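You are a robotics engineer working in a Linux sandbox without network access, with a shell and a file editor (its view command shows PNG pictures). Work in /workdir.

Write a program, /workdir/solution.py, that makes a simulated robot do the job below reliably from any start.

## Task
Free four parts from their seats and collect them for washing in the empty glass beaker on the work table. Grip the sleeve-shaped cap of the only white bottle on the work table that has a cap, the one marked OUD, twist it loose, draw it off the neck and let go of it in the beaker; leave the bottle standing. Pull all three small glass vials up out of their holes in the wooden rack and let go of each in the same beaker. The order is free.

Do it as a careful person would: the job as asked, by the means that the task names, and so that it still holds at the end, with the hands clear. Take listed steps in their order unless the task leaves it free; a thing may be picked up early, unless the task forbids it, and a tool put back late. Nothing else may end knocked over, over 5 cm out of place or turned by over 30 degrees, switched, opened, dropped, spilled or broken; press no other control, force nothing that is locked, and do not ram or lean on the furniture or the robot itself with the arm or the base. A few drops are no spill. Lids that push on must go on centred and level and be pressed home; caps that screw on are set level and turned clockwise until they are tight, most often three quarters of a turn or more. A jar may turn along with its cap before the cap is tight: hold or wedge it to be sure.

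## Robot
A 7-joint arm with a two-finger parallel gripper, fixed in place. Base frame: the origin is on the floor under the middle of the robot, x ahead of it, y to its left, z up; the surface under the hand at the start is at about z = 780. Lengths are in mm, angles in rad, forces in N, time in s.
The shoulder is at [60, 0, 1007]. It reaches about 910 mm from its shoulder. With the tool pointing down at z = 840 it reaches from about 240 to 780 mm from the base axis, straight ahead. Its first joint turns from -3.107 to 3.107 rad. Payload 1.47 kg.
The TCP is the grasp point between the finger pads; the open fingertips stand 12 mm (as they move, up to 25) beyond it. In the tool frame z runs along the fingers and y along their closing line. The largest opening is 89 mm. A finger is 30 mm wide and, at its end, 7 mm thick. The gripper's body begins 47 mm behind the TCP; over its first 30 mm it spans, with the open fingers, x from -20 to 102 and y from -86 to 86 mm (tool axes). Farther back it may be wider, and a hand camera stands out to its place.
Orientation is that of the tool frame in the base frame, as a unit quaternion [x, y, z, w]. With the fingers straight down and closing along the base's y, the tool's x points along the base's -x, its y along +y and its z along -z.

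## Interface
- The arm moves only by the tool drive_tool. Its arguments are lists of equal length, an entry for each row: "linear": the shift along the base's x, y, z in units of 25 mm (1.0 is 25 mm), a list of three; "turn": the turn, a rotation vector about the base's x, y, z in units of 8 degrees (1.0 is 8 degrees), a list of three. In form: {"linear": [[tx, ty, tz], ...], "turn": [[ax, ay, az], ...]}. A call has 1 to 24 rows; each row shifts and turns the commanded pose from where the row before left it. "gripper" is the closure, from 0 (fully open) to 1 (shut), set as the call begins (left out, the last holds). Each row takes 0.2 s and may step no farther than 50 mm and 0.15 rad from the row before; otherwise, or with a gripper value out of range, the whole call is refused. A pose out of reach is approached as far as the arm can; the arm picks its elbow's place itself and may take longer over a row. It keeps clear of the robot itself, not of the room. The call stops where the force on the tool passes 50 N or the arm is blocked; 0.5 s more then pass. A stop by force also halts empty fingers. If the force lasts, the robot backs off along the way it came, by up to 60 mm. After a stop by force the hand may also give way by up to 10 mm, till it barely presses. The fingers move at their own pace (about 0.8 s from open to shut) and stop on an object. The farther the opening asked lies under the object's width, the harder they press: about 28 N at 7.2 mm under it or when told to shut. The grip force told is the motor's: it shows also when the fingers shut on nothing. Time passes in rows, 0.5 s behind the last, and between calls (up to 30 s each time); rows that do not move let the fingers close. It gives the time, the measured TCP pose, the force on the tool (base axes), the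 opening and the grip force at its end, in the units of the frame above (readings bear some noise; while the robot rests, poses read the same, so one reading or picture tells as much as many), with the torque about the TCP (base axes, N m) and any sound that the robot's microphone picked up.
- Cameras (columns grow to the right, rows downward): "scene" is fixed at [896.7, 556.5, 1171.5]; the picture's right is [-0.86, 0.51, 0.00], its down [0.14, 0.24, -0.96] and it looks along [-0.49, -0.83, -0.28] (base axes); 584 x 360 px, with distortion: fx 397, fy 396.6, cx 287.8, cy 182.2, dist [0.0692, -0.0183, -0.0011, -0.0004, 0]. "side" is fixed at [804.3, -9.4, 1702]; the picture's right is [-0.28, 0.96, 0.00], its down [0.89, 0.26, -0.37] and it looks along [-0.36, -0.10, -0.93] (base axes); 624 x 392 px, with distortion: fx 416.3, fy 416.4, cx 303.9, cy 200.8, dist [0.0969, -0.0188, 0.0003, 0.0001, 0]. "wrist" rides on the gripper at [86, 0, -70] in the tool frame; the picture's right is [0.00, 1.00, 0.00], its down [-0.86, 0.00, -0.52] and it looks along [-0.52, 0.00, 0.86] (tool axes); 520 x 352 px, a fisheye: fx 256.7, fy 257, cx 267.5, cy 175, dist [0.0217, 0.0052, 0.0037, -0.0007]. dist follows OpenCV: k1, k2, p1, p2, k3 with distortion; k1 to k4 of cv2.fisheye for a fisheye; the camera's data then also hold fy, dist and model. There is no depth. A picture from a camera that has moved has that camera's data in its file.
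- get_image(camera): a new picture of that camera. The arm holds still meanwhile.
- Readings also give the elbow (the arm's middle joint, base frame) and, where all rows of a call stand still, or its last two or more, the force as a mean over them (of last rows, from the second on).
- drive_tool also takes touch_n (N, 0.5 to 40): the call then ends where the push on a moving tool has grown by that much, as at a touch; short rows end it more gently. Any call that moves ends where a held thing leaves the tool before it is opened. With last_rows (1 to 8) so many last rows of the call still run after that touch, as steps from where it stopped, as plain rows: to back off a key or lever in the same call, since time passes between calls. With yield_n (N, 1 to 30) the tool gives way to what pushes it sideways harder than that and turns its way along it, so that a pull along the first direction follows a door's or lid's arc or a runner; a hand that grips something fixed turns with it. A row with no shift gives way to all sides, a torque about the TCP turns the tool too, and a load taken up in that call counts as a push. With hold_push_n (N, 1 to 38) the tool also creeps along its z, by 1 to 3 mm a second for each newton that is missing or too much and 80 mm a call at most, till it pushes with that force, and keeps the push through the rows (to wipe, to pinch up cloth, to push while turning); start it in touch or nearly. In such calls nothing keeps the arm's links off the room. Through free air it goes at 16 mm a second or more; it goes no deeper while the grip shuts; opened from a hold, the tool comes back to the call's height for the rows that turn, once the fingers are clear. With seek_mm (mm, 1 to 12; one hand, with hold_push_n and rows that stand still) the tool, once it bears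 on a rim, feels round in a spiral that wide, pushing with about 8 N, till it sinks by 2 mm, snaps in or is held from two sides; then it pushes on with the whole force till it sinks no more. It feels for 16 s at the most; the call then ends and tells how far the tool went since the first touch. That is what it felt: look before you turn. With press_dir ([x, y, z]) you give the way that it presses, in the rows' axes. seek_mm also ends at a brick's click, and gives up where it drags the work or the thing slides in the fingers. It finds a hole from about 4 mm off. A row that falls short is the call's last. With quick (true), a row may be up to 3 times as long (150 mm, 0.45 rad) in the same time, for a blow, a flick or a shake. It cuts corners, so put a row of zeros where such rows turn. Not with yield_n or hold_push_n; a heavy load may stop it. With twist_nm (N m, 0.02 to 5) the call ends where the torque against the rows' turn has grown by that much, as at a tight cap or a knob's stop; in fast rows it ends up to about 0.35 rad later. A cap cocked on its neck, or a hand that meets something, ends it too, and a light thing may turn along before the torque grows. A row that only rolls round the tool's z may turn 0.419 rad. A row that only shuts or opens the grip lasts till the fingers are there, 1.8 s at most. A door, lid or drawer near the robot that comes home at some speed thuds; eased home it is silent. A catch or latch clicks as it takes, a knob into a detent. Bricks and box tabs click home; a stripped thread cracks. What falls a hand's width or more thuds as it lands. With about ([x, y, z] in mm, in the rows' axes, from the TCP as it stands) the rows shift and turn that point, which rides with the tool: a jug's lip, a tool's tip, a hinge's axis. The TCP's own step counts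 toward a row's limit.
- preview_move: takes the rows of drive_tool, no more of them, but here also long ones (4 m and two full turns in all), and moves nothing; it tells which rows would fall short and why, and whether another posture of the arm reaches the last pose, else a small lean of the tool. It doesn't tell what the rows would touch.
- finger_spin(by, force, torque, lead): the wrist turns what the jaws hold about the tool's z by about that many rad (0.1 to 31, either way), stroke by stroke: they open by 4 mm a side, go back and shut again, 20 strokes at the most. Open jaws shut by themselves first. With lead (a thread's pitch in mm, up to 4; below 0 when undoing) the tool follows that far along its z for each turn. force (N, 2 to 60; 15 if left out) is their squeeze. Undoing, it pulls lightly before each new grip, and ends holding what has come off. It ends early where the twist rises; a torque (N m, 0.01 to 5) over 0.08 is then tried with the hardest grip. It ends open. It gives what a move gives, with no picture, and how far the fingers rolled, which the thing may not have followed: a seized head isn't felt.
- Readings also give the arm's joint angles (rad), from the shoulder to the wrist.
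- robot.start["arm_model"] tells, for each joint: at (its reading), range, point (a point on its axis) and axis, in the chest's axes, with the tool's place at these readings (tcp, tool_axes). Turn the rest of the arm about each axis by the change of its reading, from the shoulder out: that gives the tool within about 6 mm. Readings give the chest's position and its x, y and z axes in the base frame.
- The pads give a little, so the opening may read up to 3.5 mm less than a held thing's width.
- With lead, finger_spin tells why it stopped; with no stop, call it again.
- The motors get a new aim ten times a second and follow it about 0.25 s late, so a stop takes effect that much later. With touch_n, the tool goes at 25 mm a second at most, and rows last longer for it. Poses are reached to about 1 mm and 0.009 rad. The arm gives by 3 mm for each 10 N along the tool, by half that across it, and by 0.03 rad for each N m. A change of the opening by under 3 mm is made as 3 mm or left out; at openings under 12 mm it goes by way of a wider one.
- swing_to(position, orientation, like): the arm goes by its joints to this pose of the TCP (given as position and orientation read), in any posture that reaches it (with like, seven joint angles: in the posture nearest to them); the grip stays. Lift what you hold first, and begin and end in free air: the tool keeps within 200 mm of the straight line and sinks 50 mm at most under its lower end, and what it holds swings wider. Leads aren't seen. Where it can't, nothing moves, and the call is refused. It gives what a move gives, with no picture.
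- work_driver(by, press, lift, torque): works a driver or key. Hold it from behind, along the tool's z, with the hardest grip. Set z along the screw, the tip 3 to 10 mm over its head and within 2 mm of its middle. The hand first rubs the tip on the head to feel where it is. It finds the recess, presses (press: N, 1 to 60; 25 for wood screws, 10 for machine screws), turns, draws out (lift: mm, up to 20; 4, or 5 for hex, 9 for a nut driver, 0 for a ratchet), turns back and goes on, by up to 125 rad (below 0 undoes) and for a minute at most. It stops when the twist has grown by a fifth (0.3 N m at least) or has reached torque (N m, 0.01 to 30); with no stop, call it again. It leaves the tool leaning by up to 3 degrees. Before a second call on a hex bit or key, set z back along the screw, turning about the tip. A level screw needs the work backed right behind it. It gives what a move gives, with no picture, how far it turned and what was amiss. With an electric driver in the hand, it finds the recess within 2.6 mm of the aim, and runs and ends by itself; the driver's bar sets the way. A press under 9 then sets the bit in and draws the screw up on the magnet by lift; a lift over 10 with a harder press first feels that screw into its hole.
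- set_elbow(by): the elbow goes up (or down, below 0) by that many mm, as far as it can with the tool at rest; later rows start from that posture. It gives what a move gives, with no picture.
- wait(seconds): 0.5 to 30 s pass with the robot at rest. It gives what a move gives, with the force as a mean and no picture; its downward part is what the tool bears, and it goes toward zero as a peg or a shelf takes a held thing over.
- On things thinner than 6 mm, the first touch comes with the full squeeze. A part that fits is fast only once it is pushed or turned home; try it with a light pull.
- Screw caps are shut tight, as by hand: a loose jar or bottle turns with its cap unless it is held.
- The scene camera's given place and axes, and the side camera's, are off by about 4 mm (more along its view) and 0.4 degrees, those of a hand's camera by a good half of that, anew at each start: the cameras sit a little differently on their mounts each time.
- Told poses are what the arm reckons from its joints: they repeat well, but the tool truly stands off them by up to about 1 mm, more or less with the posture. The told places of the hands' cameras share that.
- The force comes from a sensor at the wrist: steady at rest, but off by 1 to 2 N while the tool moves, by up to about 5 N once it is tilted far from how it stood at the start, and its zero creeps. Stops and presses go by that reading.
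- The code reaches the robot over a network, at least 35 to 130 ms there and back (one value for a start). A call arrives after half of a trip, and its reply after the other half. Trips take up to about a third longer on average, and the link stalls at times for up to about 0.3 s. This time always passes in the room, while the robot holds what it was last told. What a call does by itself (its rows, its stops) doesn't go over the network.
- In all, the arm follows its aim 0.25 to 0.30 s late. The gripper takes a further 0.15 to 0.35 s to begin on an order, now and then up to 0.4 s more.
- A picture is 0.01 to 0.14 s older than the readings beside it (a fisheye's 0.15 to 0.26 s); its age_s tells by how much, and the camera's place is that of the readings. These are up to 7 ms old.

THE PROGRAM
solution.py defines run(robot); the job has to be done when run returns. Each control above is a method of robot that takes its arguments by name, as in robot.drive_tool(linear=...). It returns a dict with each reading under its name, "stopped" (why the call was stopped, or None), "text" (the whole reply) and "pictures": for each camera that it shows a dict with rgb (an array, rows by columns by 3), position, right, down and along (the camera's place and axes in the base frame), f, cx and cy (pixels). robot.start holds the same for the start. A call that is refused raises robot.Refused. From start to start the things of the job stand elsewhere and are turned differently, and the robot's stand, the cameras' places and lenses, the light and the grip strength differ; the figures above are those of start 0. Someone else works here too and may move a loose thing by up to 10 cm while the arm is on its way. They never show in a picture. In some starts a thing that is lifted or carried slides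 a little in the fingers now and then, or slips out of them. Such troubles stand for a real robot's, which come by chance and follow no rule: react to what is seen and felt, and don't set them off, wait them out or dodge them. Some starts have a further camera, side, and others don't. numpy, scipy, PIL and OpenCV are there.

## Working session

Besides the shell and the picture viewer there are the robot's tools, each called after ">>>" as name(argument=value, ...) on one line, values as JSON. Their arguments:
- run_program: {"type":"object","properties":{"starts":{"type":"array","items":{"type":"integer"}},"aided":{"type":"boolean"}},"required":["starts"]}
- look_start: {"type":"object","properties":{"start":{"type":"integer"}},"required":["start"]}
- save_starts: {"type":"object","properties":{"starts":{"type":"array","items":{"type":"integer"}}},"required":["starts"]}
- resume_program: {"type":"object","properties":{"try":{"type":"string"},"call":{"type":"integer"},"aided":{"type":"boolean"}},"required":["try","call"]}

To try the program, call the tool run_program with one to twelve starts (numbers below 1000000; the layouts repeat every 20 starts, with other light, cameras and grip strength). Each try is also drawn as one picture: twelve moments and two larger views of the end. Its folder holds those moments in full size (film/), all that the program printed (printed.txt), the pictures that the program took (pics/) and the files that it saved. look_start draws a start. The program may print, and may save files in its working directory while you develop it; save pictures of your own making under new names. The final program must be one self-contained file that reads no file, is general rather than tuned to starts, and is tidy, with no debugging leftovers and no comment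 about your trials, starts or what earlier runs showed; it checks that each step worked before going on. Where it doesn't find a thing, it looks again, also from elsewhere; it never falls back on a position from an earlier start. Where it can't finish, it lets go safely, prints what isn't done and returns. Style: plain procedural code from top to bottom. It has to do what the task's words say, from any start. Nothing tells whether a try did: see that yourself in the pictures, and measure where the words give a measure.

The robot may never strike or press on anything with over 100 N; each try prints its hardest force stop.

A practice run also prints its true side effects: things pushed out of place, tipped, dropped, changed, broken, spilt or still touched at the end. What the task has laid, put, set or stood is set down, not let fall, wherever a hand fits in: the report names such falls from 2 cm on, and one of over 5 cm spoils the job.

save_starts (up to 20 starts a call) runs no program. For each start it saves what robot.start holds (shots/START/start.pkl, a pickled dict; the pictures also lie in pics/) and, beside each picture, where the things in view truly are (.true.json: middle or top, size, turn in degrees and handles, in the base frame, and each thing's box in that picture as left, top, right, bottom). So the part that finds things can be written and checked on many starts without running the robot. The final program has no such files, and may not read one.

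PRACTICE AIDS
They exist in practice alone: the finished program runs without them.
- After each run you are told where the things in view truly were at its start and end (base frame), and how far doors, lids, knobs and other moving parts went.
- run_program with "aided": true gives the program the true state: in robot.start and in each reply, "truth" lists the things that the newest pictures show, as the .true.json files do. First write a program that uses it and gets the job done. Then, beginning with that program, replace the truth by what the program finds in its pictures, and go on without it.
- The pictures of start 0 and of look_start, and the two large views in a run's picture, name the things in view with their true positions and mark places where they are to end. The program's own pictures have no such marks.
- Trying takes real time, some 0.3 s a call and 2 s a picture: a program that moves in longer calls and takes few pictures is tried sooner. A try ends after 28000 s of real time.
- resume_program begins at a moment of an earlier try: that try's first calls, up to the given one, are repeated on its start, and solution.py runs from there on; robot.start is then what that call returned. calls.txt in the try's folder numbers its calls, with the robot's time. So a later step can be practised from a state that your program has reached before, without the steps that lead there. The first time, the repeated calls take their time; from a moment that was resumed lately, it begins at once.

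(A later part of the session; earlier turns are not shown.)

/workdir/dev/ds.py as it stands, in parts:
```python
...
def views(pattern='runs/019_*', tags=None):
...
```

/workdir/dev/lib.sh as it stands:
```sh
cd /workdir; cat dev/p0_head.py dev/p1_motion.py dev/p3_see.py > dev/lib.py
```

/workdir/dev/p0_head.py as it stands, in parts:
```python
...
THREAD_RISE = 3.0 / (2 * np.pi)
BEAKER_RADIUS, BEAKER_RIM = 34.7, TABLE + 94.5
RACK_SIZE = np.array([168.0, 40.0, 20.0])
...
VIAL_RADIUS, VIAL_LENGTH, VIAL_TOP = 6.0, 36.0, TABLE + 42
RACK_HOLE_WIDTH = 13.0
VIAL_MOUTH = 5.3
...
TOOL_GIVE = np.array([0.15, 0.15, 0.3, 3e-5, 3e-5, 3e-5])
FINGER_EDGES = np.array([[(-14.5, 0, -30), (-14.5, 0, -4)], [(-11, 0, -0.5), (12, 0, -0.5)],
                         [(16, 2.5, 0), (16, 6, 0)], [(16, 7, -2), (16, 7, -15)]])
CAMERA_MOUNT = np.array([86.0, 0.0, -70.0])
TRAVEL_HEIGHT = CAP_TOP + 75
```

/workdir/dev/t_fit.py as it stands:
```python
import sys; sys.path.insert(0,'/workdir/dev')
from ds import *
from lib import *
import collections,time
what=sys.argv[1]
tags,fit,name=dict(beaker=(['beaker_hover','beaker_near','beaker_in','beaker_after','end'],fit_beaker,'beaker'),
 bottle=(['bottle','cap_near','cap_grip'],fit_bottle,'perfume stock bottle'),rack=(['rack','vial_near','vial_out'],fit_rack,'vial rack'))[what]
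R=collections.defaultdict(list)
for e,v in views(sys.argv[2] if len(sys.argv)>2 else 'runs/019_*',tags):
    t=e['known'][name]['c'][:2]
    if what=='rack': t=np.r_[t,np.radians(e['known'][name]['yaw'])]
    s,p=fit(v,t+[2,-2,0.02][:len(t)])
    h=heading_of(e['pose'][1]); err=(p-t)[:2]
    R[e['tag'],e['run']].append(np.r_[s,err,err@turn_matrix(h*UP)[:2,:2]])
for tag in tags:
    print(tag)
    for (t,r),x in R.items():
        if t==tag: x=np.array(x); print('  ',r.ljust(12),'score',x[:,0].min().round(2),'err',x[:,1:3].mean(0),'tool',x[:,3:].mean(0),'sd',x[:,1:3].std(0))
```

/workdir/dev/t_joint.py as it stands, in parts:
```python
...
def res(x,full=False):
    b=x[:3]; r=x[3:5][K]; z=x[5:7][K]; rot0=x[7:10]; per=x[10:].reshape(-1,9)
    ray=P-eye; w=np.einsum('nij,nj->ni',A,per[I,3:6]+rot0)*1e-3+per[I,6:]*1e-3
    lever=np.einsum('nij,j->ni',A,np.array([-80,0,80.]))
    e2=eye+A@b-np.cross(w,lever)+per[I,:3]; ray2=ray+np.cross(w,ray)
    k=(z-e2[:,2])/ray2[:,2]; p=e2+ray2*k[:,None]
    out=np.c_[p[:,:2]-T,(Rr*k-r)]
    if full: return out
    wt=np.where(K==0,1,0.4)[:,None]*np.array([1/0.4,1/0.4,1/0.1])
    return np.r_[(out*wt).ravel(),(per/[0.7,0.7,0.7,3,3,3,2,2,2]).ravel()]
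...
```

```bash
cd /workdir && sed -i 's/rot0=x\[7:10\]/rot0=0*x[7:10]/' dev/t_joint.py && python3 dev/t_joint.py | head -1; python3 - <<'E'
h=open('/workdir/dev/p0_head.py').read()
i=h.index('FINGER_EDGES'); j=h.index('CAMERA_MOUNT')
h=h[:i]+"""FINGER_EDGES = np.array([[(-15.2, 0, -30), (-15.2, 0, -5)], [(-11, 0, -1.7), (11, 0, -1.7)],
                         [(15.2, 2.5, -1.2), (15.2, 6, -1.2)], [(15.2, 7, -3), (15.2, 7, -16)]])
"""+h[j:]
h=h.replace('BEAKER_RIM = 34.7','BEAKER_RIM = 34.1').replace('RACK_HOLE_WIDTH = 13.0','RACK_HOLE_WIDTH = 13.5')
open('/workdir/dev/p0_head.py','w').write(h)
E
sh dev/lib.sh; python3 dev/t_joint.py | sed -n '1p;$p'; python3 dev/t_fit.py beaker | grep -A10 "near\|end"; python3 dev/t_fit.py rack; python3 dev/t_fit.py bottle
```

```text
352
350
[0.58 0.59 0.22] [0.89 0.8  0.23]
beaker_near
   019_start1   score 0.56 err [0.12 0.92] tool [ 0.87 -0.31] sd [0.13 0.16]
   019_start10  score 0.66 err [0.05 0.4 ] tool [0.4  0.13] sd [0.23 0.1 ]
   019_start11  score 0.75 err [-0.99 -0.75] tool [-0.8   0.95] sd [0.11 0.07]
   019_start13  score 0.7 err [-0.01  0.16] tool [0.16 0.03] sd [0.11 0.19]
   019_start2   score 0.72 err [ 0.26 -0.1 ] tool [ 0.03 -0.27] sd [0.19 0.35]
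   019_start3   score 0.7 err [-0.21  0.66] tool [0.67 0.17] sd [0.09 0.09]
   019_start4   score 0.77 err [0.15 0.47] tool [0.42 0.27] sd [0.14 0.2 ]
   019_start6   score 0.72 err [1.38 0.4 ] tool [ 1.15 -0.84] sd [0.09 0.31]
   019_start7   score 0.63 err [0.7  0.14] tool [ 0.43 -0.57] sd [0.09 0.17]
   019_start9   score 0.65 err [ 0.39 -0.26] tool [-0.21 -0.41] sd [0.21 0.17]
--
end
   019_start1   score 0.77 err [-0.08  1.02] tool [-0.14  1.02] sd [0. 0.]
   019_start10  score 0.66 err [0.54 0.5 ] tool [0.41 0.61] sd [0. 0.]
   019_start11  score 0.71 err [ 0.54 -1.06] tool [ 0.84 -0.84] sd [0. 0.]
   019_start13  score 0.7 err [0.33 0.08] tool [0.21 0.27] sd [0. 0.]
   019_start2   score 0.64 err [-0.19 -0.23] tool [-0.13 -0.27] sd [0. 0.]
   019_start3   score 0.73 err [ 0.12 -0.33] tool [ 0.26 -0.24] sd [0. 0.]
   019_start4   score 0.78 err [0.85 0.19] tool [0.74 0.46] sd [0. 0.]
   019_start6   score 0.84 err [2.1  0.81] tool [1.63 1.56] sd [0. 0.]
   019_start7   score 0.69 err [ 0.44 -0.02] tool [0.34 0.27] sd [0. 0.]
   019_start9   score 0.75 err [0.23 0.29] tool [0.11 0.35] sd [0. 0.]
rack
   019_start1   score 0.53 err [-0.63  0.83] tool [-0.63  0.83] sd [0.15 0.37]
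   019_start10  score 0.55 err [-0.28  1.22] tool [-0.28  1.22] sd [0.17 0.32]
   019_start11  score 0.54 err [ 0.5  -0.62] tool [ 0.5  -0.63] sd [0.15 0.32]
   019_start13  score 0.54 err [-0.31  0.19] tool [-0.31  0.19] sd [0.18 0.23]
   019_start2   score 0.53 err [-0.56 -0.75] tool [-0.56 -0.75] sd [0.09 0.39]
   019_start3   score 0.52 err [-0.5   0.09] tool [-0.5   0.09] sd [0.23 0.45]
   019_start4   score 0.52 err [1.31 0.65] tool [1.31 0.65] sd [0.18 0.31]
   019_start6   score 0.57 err [2.52 2.08] tool [2.51 2.08] sd [0.06 0.22]
   019_start7   score 0.55 err [0.43 0.5 ] tool [0.44 0.5 ] sd [0.17 0.23]
   019_start9   score 0.55 err [0.45 0.44] tool [0.46 0.44] sd [0.1  0.56]
vial_near
   019_start1   score 0.55 err [-0.62  0.27] tool [-0.63  0.27] sd [0.15 0.12]
   019_start10  score 0.57 err [-0.12  0.35] tool [-0.12  0.35] sd [0.36 0.23]
   019_start11  score 0.54 err [ 0.26 -1.  ] tool [ 0.27 -1.  ] sd [0.24 0.49]
   019_start13  score 0.56 err [-0.44 -0.08] tool [-0.44 -0.08] sd [0.27 0.2 ]
   019_start2   score 0.55 err [-0.25 -0.19] tool [-0.25 -0.19] sd [0.41 0.32]
   019_start3   score 0.53 err [-0.63 -0.15] tool [-0.63 -0.15] sd [0.4  0.18]
   019_start4   score 0.6 err [ 0.25 -0.26] tool [ 0.33 -0.27] sd [0.23 0.19]
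   019_start6   score 0.53 err [1.43 1.48] tool [1.43 1.49] sd [0.03 0.14]
   019_start7   score 0.57 err [ 0.08 -0.42] tool [ 0.07 -0.42] sd [0.18 0.21]
   019_start9   score 0.58 err [-0.06  0.07] tool [-0.06  0.07] sd [0.16 0.14]
vial_out
   019_start1   score 0.58 err [-0.42  0.53] tool [-0.42  0.53] sd [0.15 0.33]
   019_start10  score 0.63 err [-0.34  0.84] tool [-0.34  0.84] sd [0.19 0.84]
   019_start11  score 0.61 err [ 0.25 -0.62] tool [ 0.26 -0.62] sd [0.09 0.37]
   019_start13  score 0.58 err [-0.31 -0.3 ] tool [-0.3 -0.3] sd [0.36 0.41]
   019_start2   score 0.57 err [-0.24  0.06] tool [-0.24  0.06] sd [0.15 0.  ]
   019_start3   score 0.59 err [-0.61  0.39] tool [-0.61  0.39] sd [0.26 0.54]
   019_start4   score 0.65 err [-0.01 -0.09] tool [-0.   -0.14] sd [0.17 0.1 ]
   019_start6   score 0.59 err [1.25 1.56] tool [1.25 1.57] sd [0.   0.19]
   019_start7   score 0.58 err [-0.18 -0.12] tool [-0.18 -0.12] sd [0.08 0.27]
   019_start9   score 0.63 err [-0.11 -0.2 ] tool [-0.11 -0.2 ] sd [0.2  0.22]
bottle
   019_start1   score 0.68 err [-0.23  0.54] tool [-0.53  0.41] sd [0.31 0.12]
   019_start10  score 0.81 err [0.54 0.5 ] tool [0.62 0.48] sd [0.   0.42]
   019_start11  score 0.62 err [ 0.02 -0.54] tool [0.33 0.08] sd [0.94 0.42]
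   019_start13  score 0.66 err [0.33 0.08] tool [0.27 0.35] sd [0.21 0.21]
   019_start2   score 0.73 err [-0.19 -0.44] tool [-0.18 -0.41] sd [0.1 0.1]
   019_start3   score 0.65 err [-0.29 -0.44] tool [ 0.04 -0.35] sd [0.   0.52]
   019_start4   score 0.69 err [0.96 0.08] tool [1.4  0.35] sd [0.42 1.04]
   019_start6   score 0.72 err [2.1  1.02] tool [1.36 1.12] sd [0.1 0.1]
   019_start7   score 0.66 err [0.4  0.12] tool [0.58 0.16] sd [0.06 0.46]
   019_start9   score 0.67 err [ 0.96 -0.33] tool [ 0.65 -0.02] sd [0.   0.21]
cap_near
   019_start1   score 0.68 err [0.54 0.71] tool [-0.89 -0.08] sd [0. 0.]
   019_start10  score 0.77 err [-0.29  0.08] tool [-0.09 -0.29] sd [0. 0.]
   019_start11  score 0.52 err [ 0.79 -2.17] tool [2.25 0.52] sd [0. 0.]
   019_start13  score 0.72 err [0.54 0.29] tool [-0.57  0.24] sd [0. 0.]
   019_start2   score 0.74 err [-0.29 -0.12] tool [-0.08 -0.31] sd [0. 0.]
   019_start3   score 0.75 err [-0.29 -0.75] tool [ 0.76 -0.27] sd [0. 0.]
   019_start4   score 0.77 err [-0.08 -0.96] tool [0.95 0.15] sd [0. 0.]
   019_start6   score 0.73 err [1.58 0.5 ] tool [-0.03  1.66] sd [0. 0.]
   019_start7   score 0.7 err [-0.29  0.71] tool [-0.53 -0.55] sd [0. 0.]
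   019_start9   score 0.74 err [0.79 0.04] tool [-0.48  0.63] sd [0. 0.]
cap_grip
   019_start1   score 0.6 err [0.12 0.64] tool [-0.66 -0.06] sd [0.34 0.2 ]
   019_start10  score 0.63 err [-0.19  0.24] tool [-0.26  0.04] sd [0.23 0.17]
   019_start11  score 0.47 err [-0.42 -1.39] tool [ 0.42 -0.09] sd [0.92 0.27]
   019_start13  score 0.65 err [-0.11  0.35] tool [-0.7  -0.03] sd [0.68 0.08]
   019_start2   score 0.72 err [-0.26 -0.15] tool [-0.11 -0.25] sd [0.44 0.28]
   019_start3   score 0.54 err [-0.83 -0.14] tool [-0.25 -0.27] sd [0.37 0.17]
   019_start4   score 0.64 err [ 0.35 -0.35] tool [0.51 0.28] sd [0.15 0.47]
   019_start6   score 0.66 err [1.25 0.52] tool [0.13 1.2 ] sd [0.16 0.12]
   019_start7   score 0.59 err [-0.17  0.42] tool [-0.46 -0.22] sd [0.12 0.28]
   019_start9   score 0.53 err [1.15 0.83] tool [-1.06  0.8 ] sd [0.66 0.15]
```

```bash
cd /workdir && cat > dev/t_glob.py <<'E'
import sys; sys.path.insert(0,'/workdir/dev')
from ds import *
from lib import *
import time
pat=sys.argv[1]; tags=sys.argv[2].split(',')
for e,v in views(pat,tags):
    out=[]
    for guess,fit,name in ((guess_beaker,fit_beaker,'beaker'),(guess_bottle,fit_bottle,'perfume stock bottle'),(guess_rack,fit_rack,'vial rack')):
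        t0=time.process_time()
        t=e['known'][name]['c'][:2] if name in e['known'] else np.zeros(2)
        fits=[fit(v,g) for g in guess(v)]
        good=[(s,np.linalg.norm(p[:2]-t)) for s,p in fits if np.linalg.norm(p[:2]-t)<10]
        bad=[(s,np.linalg.norm(p[:2]-t)) for s,p in fits if np.linalg.norm(p[:2]-t)>=10]
        g=max(good,default=(0,0)); b=max(bad,default=(0,0))
        out.append('%s %.2f(%3.1f) bad %.2f(%4d)%s %.1fs'%(name[-6:],*g,*b,'*' if b[0]>g[0] else ' ',time.process_time()-t0))
    print(e['name'].ljust(15),e['tag'][:8].ljust(8),' | '.join(out))
E
OMP_NUM_THREADS=1 OPENBLAS_NUM_THREADS=1 python3 dev/t_glob.py 'runs/019_*' first,survey
```

```text
019_start1:0    first    beaker 0.59(1.1) bad 0.34( 492)  0.6s | bottle 0.66(0.9) bad 0.50( 387)  0.2s | l rack 0.00(0.0) bad 0.34( 938)* 0.3s
019_start1:1    survey   beaker 0.78(2.5) bad 0.39( 365)  0.4s | bottle 0.00(0.0) bad 0.53( 387)* 0.2s | l rack 0.64(3.3) bad 0.33(  25)  0.3s
019_start1:2    survey   beaker 0.68(1.3) bad 0.38( 390)  0.5s | bottle 0.76(1.2) bad 0.47( 383)  0.2s | l rack 0.70(1.6) bad 0.35( 417)  0.3s
019_start1:3    survey   beaker 0.72(3.5) bad 0.39( 420)  0.4s | bottle 0.00(0.0) bad 0.62( 441)* 0.2s | l rack 0.77(3.5) bad 0.54(  25)  0.3s
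019_start10:0   first    beaker 0.72(2.0) bad 0.35( 471)  0.4s | bottle 0.79(1.7) bad 0.58(  24)  0.2s | l rack 0.00(0.0) bad 0.45( 447)* 0.3s
019_start10:1   survey   beaker 0.67(2.6) bad 0.39( 364)  0.4s | bottle 0.71(3.0) bad 0.54( 265)  0.2s | l rack 0.73(1.3) bad 0.28(  52)  0.3s
019_start10:2   survey   beaker 0.74(1.3) bad 0.35( 418)  0.4s | bottle 0.83(2.5) bad 0.55( 228)  0.2s | l rack 0.82(1.9) bad 0.36( 413)  0.3s
019_start10:3   survey   beaker 0.69(3.7) bad 0.30( 570)  0.4s | bottle 0.81(4.0) bad 0.62( 368)  0.2s | l rack 0.82(2.8) bad 0.41(  26)  0.3s
019_start11:0   first    beaker 0.73(5.3) bad 0.32( 528)  0.4s | bottle 0.00(0.0) bad 0.52( 505)* 0.2s | l rack 0.00(0.0) bad 0.90( 701)* 0.3s
019_start11:1   survey   beaker 0.73(1.1) bad 0.42( 409)  0.5s | bottle 0.00(0.0) bad 0.44( 251)* 0.2s | l rack 0.00(0.0) bad 0.90( 707)* 0.3s
019_start11:2   survey   beaker 0.74(0.5) bad 0.46( 359)  0.4s | bottle 0.00(0.0) bad 0.55( 336)* 0.2s | l rack 0.00(0.0) bad 0.89( 708)* 0.3s
019_start11:3   survey   beaker 0.68(2.4) bad 0.42( 519)  0.4s | bottle 0.72(0.4) bad 0.51( 650)  0.3s | l rack 0.00(0.0) bad 0.85( 705)* 0.3s
019_start13:0   first    beaker 0.71(0.3) bad 0.29( 457)  0.4s | bottle 0.79(0.4) bad 0.47( 386)  0.2s | l rack 0.00(0.0) bad 0.65( 540)* 0.3s
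019_start13:1   survey   beaker 0.76(0.8) bad 0.35( 228)  0.4s | bottle 0.00(0.0) bad 0.52( 524)* 0.2s | l rack 0.49(0.9) bad 0.24(  49)  0.3s
019_start13:2   survey   beaker 0.84(0.9) bad 0.47( 598)  0.5s | bottle 0.85(0.5) bad 0.47( 548)  0.2s | l rack 0.67(1.4) bad 0.20( 446)  0.3s
019_start13:3   survey   beaker 0.00(0.0) bad 0.47( 636)* 0.4s | bottle 0.00(0.0) bad 0.61( 369)* 0.2s | l rack 0.00(0.0) bad 0.70(  24)* 0.3s
019_start2:0    first    beaker 0.79(2.3) bad 0.27( 591)  0.5s | bottle 0.50(3.0) bad 0.47( 586)  0.2s | l rack 0.00(0.0) bad 0.36( 704)* 0.3s
019_start2:1    survey   beaker 0.81(0.6) bad 0.39( 269)  0.4s | bottle 0.75(0.6) bad 0.73(  15)  0.2s | l rack 0.00(0.0) bad 0.56( 703)* 0.3s
019_start2:2    survey   beaker 0.84(1.6) bad 0.37( 447)  0.4s | bottle 0.83(3.4) bad 0.64(  11)  0.2s | l rack 0.00(0.0) bad 0.59( 703)* 0.3s
019_start2:3    survey   beaker 0.70(1.3) bad 0.33( 508)  0.4s | bottle 0.73(1.8) bad 0.52(  17)  0.3s | l rack 0.00(0.0) bad 0.72( 705)* 0.3s
019_start3:0    first    beaker 0.61(9.3) bad 0.27( 699)  0.4s | bottle 0.00(0.0) bad 0.54( 339)* 0.2s | l rack 0.67(3.6) bad 0.19( 310)  0.3s
019_start3:1    survey   beaker 0.78(0.7) bad 0.35( 426)  0.5s | bottle 0.77(1.1) bad 0.42( 402)  0.2s | l rack 0.51(2.1) bad 0.18( 409)  0.4s
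019_start3:2    survey   beaker 0.81(0.4) bad 0.39( 642)  0.4s | bottle 0.82(2.8) bad 0.53( 480)  0.2s | l rack 0.63(3.9) bad 0.47(  52)  0.4s
019_start3:3    survey   beaker 0.75(2.1) bad 0.35( 559)  0.5s | bottle 0.00(0.0) bad 0.54( 477)* 0.3s | l rack 0.49(0.9) bad 0.26(  29)  0.4s
019_start4:0    first    beaker 0.83(3.4) bad 0.36( 424)  0.5s | bottle 0.80(4.9) bad 0.46(  15)  0.2s | l rack 0.00(0.0) bad 0.56( 690)* 0.4s
019_start4:1    survey   beaker 0.88(2.0) bad 0.41( 225)  0.4s | bottle 0.78(2.4) bad 0.63( 449)  0.2s | l rack 0.00(0.0) bad 0.66( 700)* 0.3s
019_start4:2    survey   beaker 0.82(1.9) bad 0.34( 211)  0.6s | bottle 0.82(3.2) bad 0.37( 441)  0.3s | l rack 0.00(0.0) bad 0.40( 990)* 0.3s
019_start4:3    survey   beaker 0.68(2.5) bad 0.27( 553)  0.4s | bottle 0.00(0.0) bad 0.63( 524)* 0.3s | l rack 0.00(0.0) bad 0.80( 699)* 0.3s
019_start6:0    first    beaker 0.82(1.0) bad 0.33( 599)  0.5s | bottle 0.76(2.5) bad 0.53(  23)  0.3s | l rack 0.00(0.0) bad 0.81( 690)* 0.4s
019_start6:1    survey   beaker 0.80(3.6) bad 0.39( 275)  0.4s | bottle 0.74(6.3) bad 0.57(  17)  0.2s | l rack 0.00(0.0) bad 0.81( 696)* 0.3s
019_start6:2    survey   beaker 0.83(2.5) bad 0.39( 525)  0.4s | bottle 0.83(5.2) bad 0.61(  12)  0.2s | l rack 0.00(0.0) bad 0.90( 695)* 0.3s
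019_start6:3    survey   beaker 0.70(4.9) bad 0.35( 159)  0.4s | bottle 0.83(7.6) bad 0.69(  14)  0.3s | l rack 0.00(0.0) bad 0.90( 697)* 0.3s
019_start7:0    first    beaker 0.75(1.1) bad 0.22( 262)  0.6s | bottle 0.81(1.5) bad 0.56(  13)  0.2s | l rack 0.00(0.0) bad 0.55( 916)* 0.3s
019_start7:1    survey   beaker 0.81(3.7) bad 0.44( 367)  0.4s | bottle 0.00(0.0) bad 0.47( 510)* 0.2s | l rack 0.55(2.5) bad 0.29(  53)  0.3s
019_start7:2    survey   beaker 0.85(2.3) bad 0.38( 217)  0.4s | bottle 0.00(0.0) bad 0.43( 368)* 0.2s | l rack 0.76(3.5) bad 0.28( 451)  0.3s
019_start7:3    survey   beaker 0.00(0.0) bad 0.40( 537)* 0.4s | bottle 0.00(0.0) bad 0.70( 482)* 0.2s | l rack 0.73(3.0) bad 0.68(  26)  0.3s
019_start9:0    first    beaker 0.00(0.0) bad 0.26( 469)* 0.5s | bottle 0.74(1.0) bad 0.48( 178)  0.2s | l rack 0.00(0.0) bad 0.29( 941)* 0.3s
019_start9:1    survey   beaker 0.74(0.8) bad 0.41( 467)  0.4s | bottle 0.58(0.2) bad 0.54( 400)  0.2s | l rack 0.00(0.0) bad 0.33( 743)* 0.3s
019_start9:2    survey   beaker 0.67(1.5) bad 0.43( 240)  0.4s | bottle 0.78(1.7) bad 0.43( 138)  0.2s | l rack 0.00(0.0) bad 0.68( 744)* 0.3s
019_start9:3    survey   beaker 0.67(1.4) bad 0.35( 581)  0.5s | bottle 0.00(0.0) bad 0.54(  59)* 0.3s | l rack 0.00(0.0) bad 0.88( 742)* 0.4s
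```

```bash
cd /workdir && ls -la dev && cat dev/p0_head.py dev/p1_motion.py
```

```text
total 2312
drwxr-xr-x 2 agent agent    4096 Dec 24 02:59 .
drwxr-xr-x 7 agent agent    4096 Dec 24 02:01 ..
-rw-r--r-- 1 agent agent    2492 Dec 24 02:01 base.py
-rw-r--r-- 1 agent agent     598 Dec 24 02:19 bias.py
-rw-r--r-- 1 agent agent    1210 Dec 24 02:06 cam.py
-rw-r--r-- 1 agent agent    1605 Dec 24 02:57 ds.py
-rw-r--r-- 1 agent agent     595 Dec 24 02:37 err.py
-rw-r--r-- 1 agent agent     739 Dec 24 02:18 fitk.py
-rw-r--r-- 1 agent agent    1414 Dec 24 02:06 g1.py
-rw-r--r-- 1 agent agent     952 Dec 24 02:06 g2.py
-rw-r--r-- 1 agent agent    1391 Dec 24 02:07 g3.py
-rw-r--r-- 1 agent agent   23937 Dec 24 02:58 lib.py
-rw-r--r-- 1 agent agent      76 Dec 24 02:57 lib.sh
-rw-r--r-- 1 agent agent     603 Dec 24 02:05 mont.py
-rw-r--r-- 1 agent agent    1428 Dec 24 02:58 p0_head.py
-rw-r--r-- 1 agent agent   12473 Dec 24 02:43 p1_motion.py
-rw-r--r-- 1 agent agent    2295 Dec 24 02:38 p2_trace.py
-rw-r--r-- 1 agent agent    8737 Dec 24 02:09 p3_aided_job.py
-rw-r--r-- 1 agent agent    1177 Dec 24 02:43 p3_aided_see.py
-rw-r--r-- 1 agent agent   10036 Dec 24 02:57 p3_see.py
-rw-r--r-- 1 agent agent    6755 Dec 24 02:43 p4_job.py
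-rw-r--r-- 1 agent agent     606 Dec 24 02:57 t_cam.py
-rw-r--r-- 1 agent agent     960 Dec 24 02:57 t_fit.py
-rw-r--r-- 1 agent agent     905 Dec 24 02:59 t_glob.py
-rw-r--r-- 1 agent agent    2333 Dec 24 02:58 t_joint.py
-rw-r--r-- 1 agent agent     742 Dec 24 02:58 t_rect.py
-rw-r--r-- 1 agent agent 2198461 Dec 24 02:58 v.png
-rw-r--r-- 1 agent agent    2137 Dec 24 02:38 x_break.py
-rw-r--r-- 1 agent agent    1037 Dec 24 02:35 x_prof.py
"""Pull three vials from their rack, unscrew the bottle's cap and let go of all four in the beaker.

Lengths are in mm, angles in rad and forces in N, in the base frame unless said otherwise.
"""
import cv2
import numpy as np
from scipy import ndimage
from scipy.spatial.transform import Rotation

UP = np.array([0.0, 0.0, 1.0])
TABLE = 780.0

# Shapes of the things; outlines are (radius, height over the table).
BOTTLE_OUTLINE = np.array([(34.5, 2), (34.5, 102), (32, 110), (26, 118), (18, 124), (14, 130),
                           (14, 144), (12.3, 145), (12.3, 155)])
CAP_FOOT, CAP_LEDGE, CAP_TOP = TABLE + 130, TABLE + 146, TABLE + 155
THREAD_RISE = 3.0 / (2 * np.pi)
BEAKER_RADIUS, BEAKER_RIM = 34.1, TABLE + 94.5
RACK_SIZE = np.array([168.0, 40.0, 20.0])
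RACK_HOLES = 26.0 * (np.arange(6) - 2.5)
VIAL_RADIUS, VIAL_LENGTH, VIAL_TOP = 6.0, 36.0, TABLE + 42
RACK_HOLE_WIDTH = 13.5
VIAL_MOUTH = 5.3
VIAL_COUNT = 3

# The arm and its hand.
FULL_OPENING = 89.0
WRIST_BACK, WRIST_SIDE, WRIST_REACH = 247.0, 76.0, 636.0
JOINT_STIFFNESS = np.array([1200.0, 1200.0, 800.0, 800.0, 800.0, 640.0, 640.0]) * 1e3
TOOL_GIVE = np.array([0.15, 0.15, 0.3, 3e-5, 3e-5, 3e-5])
FINGER_EDGES = np.array([[(-15.2, 0, -30), (-15.2, 0, -5)], [(-11, 0, -1.7), (11, 0, -1.7)],
                         [(15.2, 2.5, -1.2), (15.2, 6, -1.2)], [(15.2, 7, -3), (15.2, 7, -16)]])
CAMERA_MOUNT = np.array([86.0, 0.0, -70.0])
TRAVEL_HEIGHT = CAP_TOP + 75


# ---------------------------------------------------------------- moving

def at_height(point, z):
    return np.array([point[0], point[1], z], float)


def turn_matrix(vector):
    return Rotation.from_rotvec(vector).as_matrix()


def hand_axes(heading, lean=0.0):
    """Tool axes with the camera's side toward the heading and the fingers leaning that way."""
    return Rotation.from_euler('ZYX', [heading, -lean, np.pi]).as_matrix()


def measured_pose(job):
    reading = job['reading']
    return np.array(reading['position'], float), Rotation.from_quat(reading['orientation']).as_matrix()


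def bearing(job, point):
    return np.arctan2(point[1] - job['shoulder'][1], point[0] - job['shoulder'][0])


def heading_of(axes):
    return np.arctan2(axes[0, 1], -axes[1, 1])


def wrap(angle):
    return (angle + np.pi) % (2 * np.pi) - np.pi


def in_reach(job, position, axes):
    way = position - WRIST_BACK * axes[:, 2] - job['shoulder']
    along = way @ axes[:, 2]
    across = np.linalg.norm(way - along * axes[:, 2])
    return np.hypot(across - WRIST_SIDE, along) < WRIST_REACH


def leaned_to_reach(job, position, axes):
    """The axes, leaned outward by as little as it takes to reach the position."""
    hinge = hand_axes(bearing(job, position))[:, 1]
    for extra in np.arange(0.0, 1.1, 0.03):
        leaned = turn_matrix(hinge * extra) @ axes
        if in_reach(job, position, leaned):
            break
    return leaned


def follow(job, poses, still=0, **options):
    """Drive through the poses, one a row. Gives False if the move was stopped."""
    poses = list(poses)
    poses += [poses[-1] if poses else job['aim']] * still
    for first in range(0, len(poses), 24):
        linear, turn = [], []
        for position, axes in poses[first:first + 24]:
            linear.append(((position - job['aim'][0]) / 25).tolist())
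            turn.append((Rotation.from_matrix(axes @ job['aim'][1].T).as_rotvec() / np.radians(8)).tolist())
            job['aim'] = position, axes
        job['reading'] = job['robot'].drive_tool(linear=linear, turn=turn, **options)
        trace(job)  #DEV
        if job['reading']['stopped']:
            job['aim'] = measured_pose(job)
            return False
    return True


def move(job, position, axes=None, step=30.0, **options):
    """Go straight to a pose; the wrist rolls the way that keeps it off its joint's ends."""
    start, start_axes = job['aim']
    axes = start_axes if axes is None else axes
    first, last = bearing(job, start), bearing(job, position)
    roll = last + wrap(heading_of(axes) - last) - first - wrap(heading_of(start_axes) - first)
    tilt = Rotation.from_matrix(turn_matrix(-roll * UP) @ axes @ start_axes.T).as_rotvec()
    rows = int(max(np.linalg.norm(position - start) / step, (abs(roll) + np.linalg.norm(tilt)) / 0.14)) + 1
    shares = np.arange(1, rows + 1) / rows
    poses = [(start + s * (position - start), turn_matrix(s * roll * UP) @ turn_matrix(s * tilt) @ start_axes)
             for s in shares]
    return follow(job, poses, **options)


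def trim(job):
    """In free air, take out what the tool stands off its aim."""
    aim = job['aim']
    position, axes = measured_pose(job)
    if np.linalg.norm(position - aim[0]) > 1.0 or Rotation.from_matrix(axes @ aim[1].T).magnitude() > 0.012:
        job['aim'] = position, axes
        move(job, *aim, step=3.0)


def set_opening(job, width):
    """Open or shut the fingers and give the opening that they come to."""
    follow(job, [], still=3, gripper=float(np.clip(1 - width / FULL_OPENING, 0, 1)))
    return job['reading']['opening']


def rise(job, step=20.0):
    position, axes = job['aim']
    if position[2] > TRAVEL_HEIGHT - 5:
        return True
    top = at_height(position, TRAVEL_HEIGHT)
    return move(job, top, leaned_to_reach(job, top, axes), step)


def travel(job, position, axes, **options):
    """Go over everything on the table to a place above the position."""
    top = at_height(position, max(position[2], TRAVEL_HEIGHT))
    return rise(job) and move(job, top, leaned_to_reach(job, top, axes), **options)


def unwind(job):
    """Roll the wrist to the middle of its range."""
    position, axes = job['aim']
    roll = -job['reading']['joint angles'][6]
    follow(job, [(position, axes @ turn_matrix(share * roll * UP)) for share in np.arange(1, 9) / 8])


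# ---------------------------------------------------------------- room for the hand

def finger_tip(opening):
    """How far the fingertips stand beyond the TCP."""
    return np.sqrt(55 ** 2 - (opening / 2 - 9) ** 2) - 30


def hand_boxes(opening):
    """One half of the hand as boxes in the tool frame: x, |y| and z, each from and to."""
    pad, tip = opening / 2, finger_tip(opening)
    return np.array([(-15, 15, pad, pad + 7, tip - 17, tip),
                     (-15, 15, pad, pad + 13, tip - 39, tip - 17),
                     (-16, 16, pad, pad + 18, tip - 50, tip - 39),
                     (-16, 16, 0, pad + 32, tip - 72, tip - 50),
                     (-8, 8, 0, min(pad + 54, 87), -95, tip - 60),
                     (-28, 28, 0, 60, -90, -47),
                     (-42, 42, 0, 60, -290, -90),
                     (-58, -30, 0, 24, -122, -80),
                     (35, 80, 0, 6, -130, -85),
                     (70, 113, 0, 16, -105, -62)], float)


def clearance(points, position, axes, opening):
    """The least distance from the points to the hand, on its way straight down to the pose."""
    if not len(points):
        return np.inf
    boxes = hand_boxes(opening)
    local = np.concatenate([(points - position - lift * UP) @ axes for lift in (0, 12, 30, 60)])
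    local[:, 1] = np.abs(local[:, 1])
    outside = np.maximum(np.maximum(boxes[:, ::2] - local[:, None], local[:, None] - boxes[:, 1::2]), 0)
    return np.sqrt((outside ** 2).sum(-1).min())


def ring(centre, radius, z, count):
    angles = np.arange(count) * 2 * np.pi / count
    return np.stack([centre[0] + radius * np.cos(angles), centre[1] + radius * np.sin(angles), np.full(count, z)], 1)


def bottle_points(job):
    heights = np.array([30, 55, 80, 102, 110, 118, 130, 144, 155])
    radii = np.interp(heights, BOTTLE_OUTLINE[:, 1], BOTTLE_OUTLINE[:, 0])
    return np.concatenate([ring(job['bottle'], r, TABLE + h, 18) for r, h in zip(radii, heights)])


def beaker_points(job):
    return np.concatenate([ring(job['beaker'], BEAKER_RADIUS + 3, BEAKER_RIM - d, 24) for d in (0, 20, 40, 60)])


def plan_vial_grip(job, vial, others, rack_heading):
    """The pose for gripping a racked vial that best keeps the hand off its neighbours."""
    tall = np.concatenate([bottle_points(job), beaker_points(job)])
    tall = tall[np.linalg.norm(tall[:, :2] - vial, axis=1) < 200]
    small = np.array([ring(other, VIAL_RADIUS, VIAL_TOP, 10) for other in others]).reshape(-1, 3)
    plans = []
    for swing in np.radians(np.arange(-180, 180, 15)):
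        heading = rack_heading + swing
        roll = abs(wrap(heading - bearing(job, vial)))
        for lean in np.radians([22, 32, 10, 0, -22]):
            axes = hand_axes(heading, lean)
            for shift in (0.0, 5.0, -5.0):
                depth = 17.0 - 15 * abs(np.sin(lean)) - shift * np.sin(lean)
                position = at_height(vial, VIAL_TOP - min(depth, 14.0)) - axes @ [shift, 0, finger_tip(12)]
                if roll < 2.5 and in_reach(job, position + 40 * UP, axes):
                    cost = 2 * roll + 3 * abs(np.sin(swing)) + 10 * abs(lean - 0.38) + 0.3 * abs(shift) - 0.3 * depth
                    plans.append((cost, position, axes))
    best = np.inf, None
    for cost, position, axes in sorted(plans, key=lambda plan: plan[0]):
        if cost >= best[0]:
            break
        gaps = clearance(tall, position, axes, 24), clearance(small, position, axes, 24)
        cost += 2 * max(0, 20 - gaps[0]) + 8 * max(0, 5 - gaps[1])
        if cost < best[0] and gaps[0] > 3 and gaps[1] > 1:
            best = cost, (position, axes)
            job['gaps'] = gaps  #DEV
    return best[1]


def plan_release(job, opening, lean, depth):
    """The pose with the fingertips that deep in the beaker, the camera out over free table."""
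    bottle = bottle_points(job)
    mouth = at_height(job['beaker'], BEAKER_RIM - depth / 2)
    free = np.arctan2(*(job['rack'][:2] - job['beaker'])[::-1])
    best = np.inf, None
    for heading in bearing(job, mouth) + np.radians(np.arange(-120, 121, 15)):
        wanted = hand_axes(heading, lean)
        axes = leaned_to_reach(job, at_height(mouth, BEAKER_RIM + 70), wanted)
        position = mouth + axes[:, 2] * (depth / 2 - finger_tip(opening))
        gap = clearance(bottle, position, axes, opening)
        cost = 3 * abs(wrap(heading - free)) + max(0, 30 - gap) + 100 * np.linalg.norm(axes[2] - wanted[2])
        if cost < best[0]:
            best = cost, (position, axes)
            job['gaps'] = gap  #DEV
    return best[1]


def cap_grip(centre, height, heading, lean):
    """The pose for gripping the cap with the fingers' lowest corners at that height."""
    axes = hand_axes(heading, lean)
    corner = 15 - min(11.0, 20 * np.sin(lean))
    return at_height(centre, height + corner * np.sin(lean)) - axes @ [corner - 15, 0, finger_tip(25)], axes


def plan_strokes(job):
    """The lean and the range of headings that turn the cap farthest in one stroke."""
    centre, plans = job['bottle'], []
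    ahead = bearing(job, centre)
    for lean in np.radians([0, 15, 25, 35, 45, 55, 65]):
        half = 0.0
        while half < 1.8 and in_reach(job, *cap_grip(centre, CAP_TOP + 8, ahead + half + 0.05, lean)):
            half += 0.05
        plans.append((half - 0.6 * lean ** 2 if half > 0 else -9 + lean, lean, ahead - half, ahead + half))
    return max(plans)[1:]


# ---------------------------------------------------------------- pressing

def wrench(job):
    """Force and torque (N mm) on the tool, as rows in the tool's axes."""
    reading = job['reading']
    force = reading.get('mean force', reading['ft_force'])
    return np.array([force, 1e3 * np.array(reading['wrist_torque'])]) @ measured_pose(job)[1]


def load(job, tare):
    """Force and torque (N mm) on the tool beyond the tare."""
    return (wrench(job) - tare) @ measured_pose(job)[1].T


def arm_give(job):
    """How far the tool shifts and turns for each unit of force and torque on it."""
    model = job['robot'].start['arm_model']
    points = np.array(model['point'] + [model['tcp']], float)
    joints = np.array(model['axis'], float)
    for i, change in enumerate(np.array(job['reading']['joint angles']) - model['at']):
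        turn = turn_matrix(joints[i] * change)
        points[i + 1:] = (points[i + 1:] - points[i]) @ turn.T + points[i]
        joints[i + 1:] = joints[i + 1:] @ turn.T
    jacobian = np.hstack([np.cross(joints, points[-1] - points[:-1]), joints]).T
    give = jacobian / JOINT_STIFFNESS @ jacobian.T
    axes = np.kron(np.eye(2), job['aim'][1])
    return give + axes * TOOL_GIVE @ axes.T


def footing(job, tare):
    """How the gripped bottle bears on the table: push, its moment off the middle, and twist."""
    force, torque = load(job, tare)
    moment = torque + np.cross(measured_pose(job)[0] - at_height(job['bottle'], TABLE), force)
    return force[2], np.array([-moment[1], moment[0], 0.0]), -moment[2]


def press_and_turn(job, tare, pushes, angles):
    """Press the bottle flat on the table by its cap while turning the cap; one push and angle a row."""
    push, off_middle, _ = footing(job, tare)
    (aim, aim_axes), (position, axes) = job['aim'], measured_pose(job)
    give = arm_give(job)
    lever = at_height(position - at_height(job['bottle'], 0), 0)
    righting = 0.7 * off_middle / (CAP_LEDGE - TABLE) if push > 8 else np.zeros(3)
    poses = []
    for row, (wanted, angle) in enumerate(zip(pushes, angles)):
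        turn = turn_matrix(angle * UP)
        force = (wanted - push) * UP + righting * min(1, (row + 1) / 2)
        bend = give @ np.r_[force, np.cross(UP, wanted * turn @ lever - push * lever)]
        poses.append((aim + turn @ lever - lever + THREAD_RISE * angle * UP - bend[:3],
                      turn_matrix(-bend[3:]) @ aim_axes @ axes.T @ turn @ axes))
    done = follow(job, poses, still=3)
    position, axes = measured_pose(job)
    across = axes[:2, 1]
    job['bottle'] = job['bottle'] + across * (((position + axes[:, 2] * 20)[:2] - job['bottle']) @ across)
    show(job, tare, 'pt')  #DEV
    return done
```

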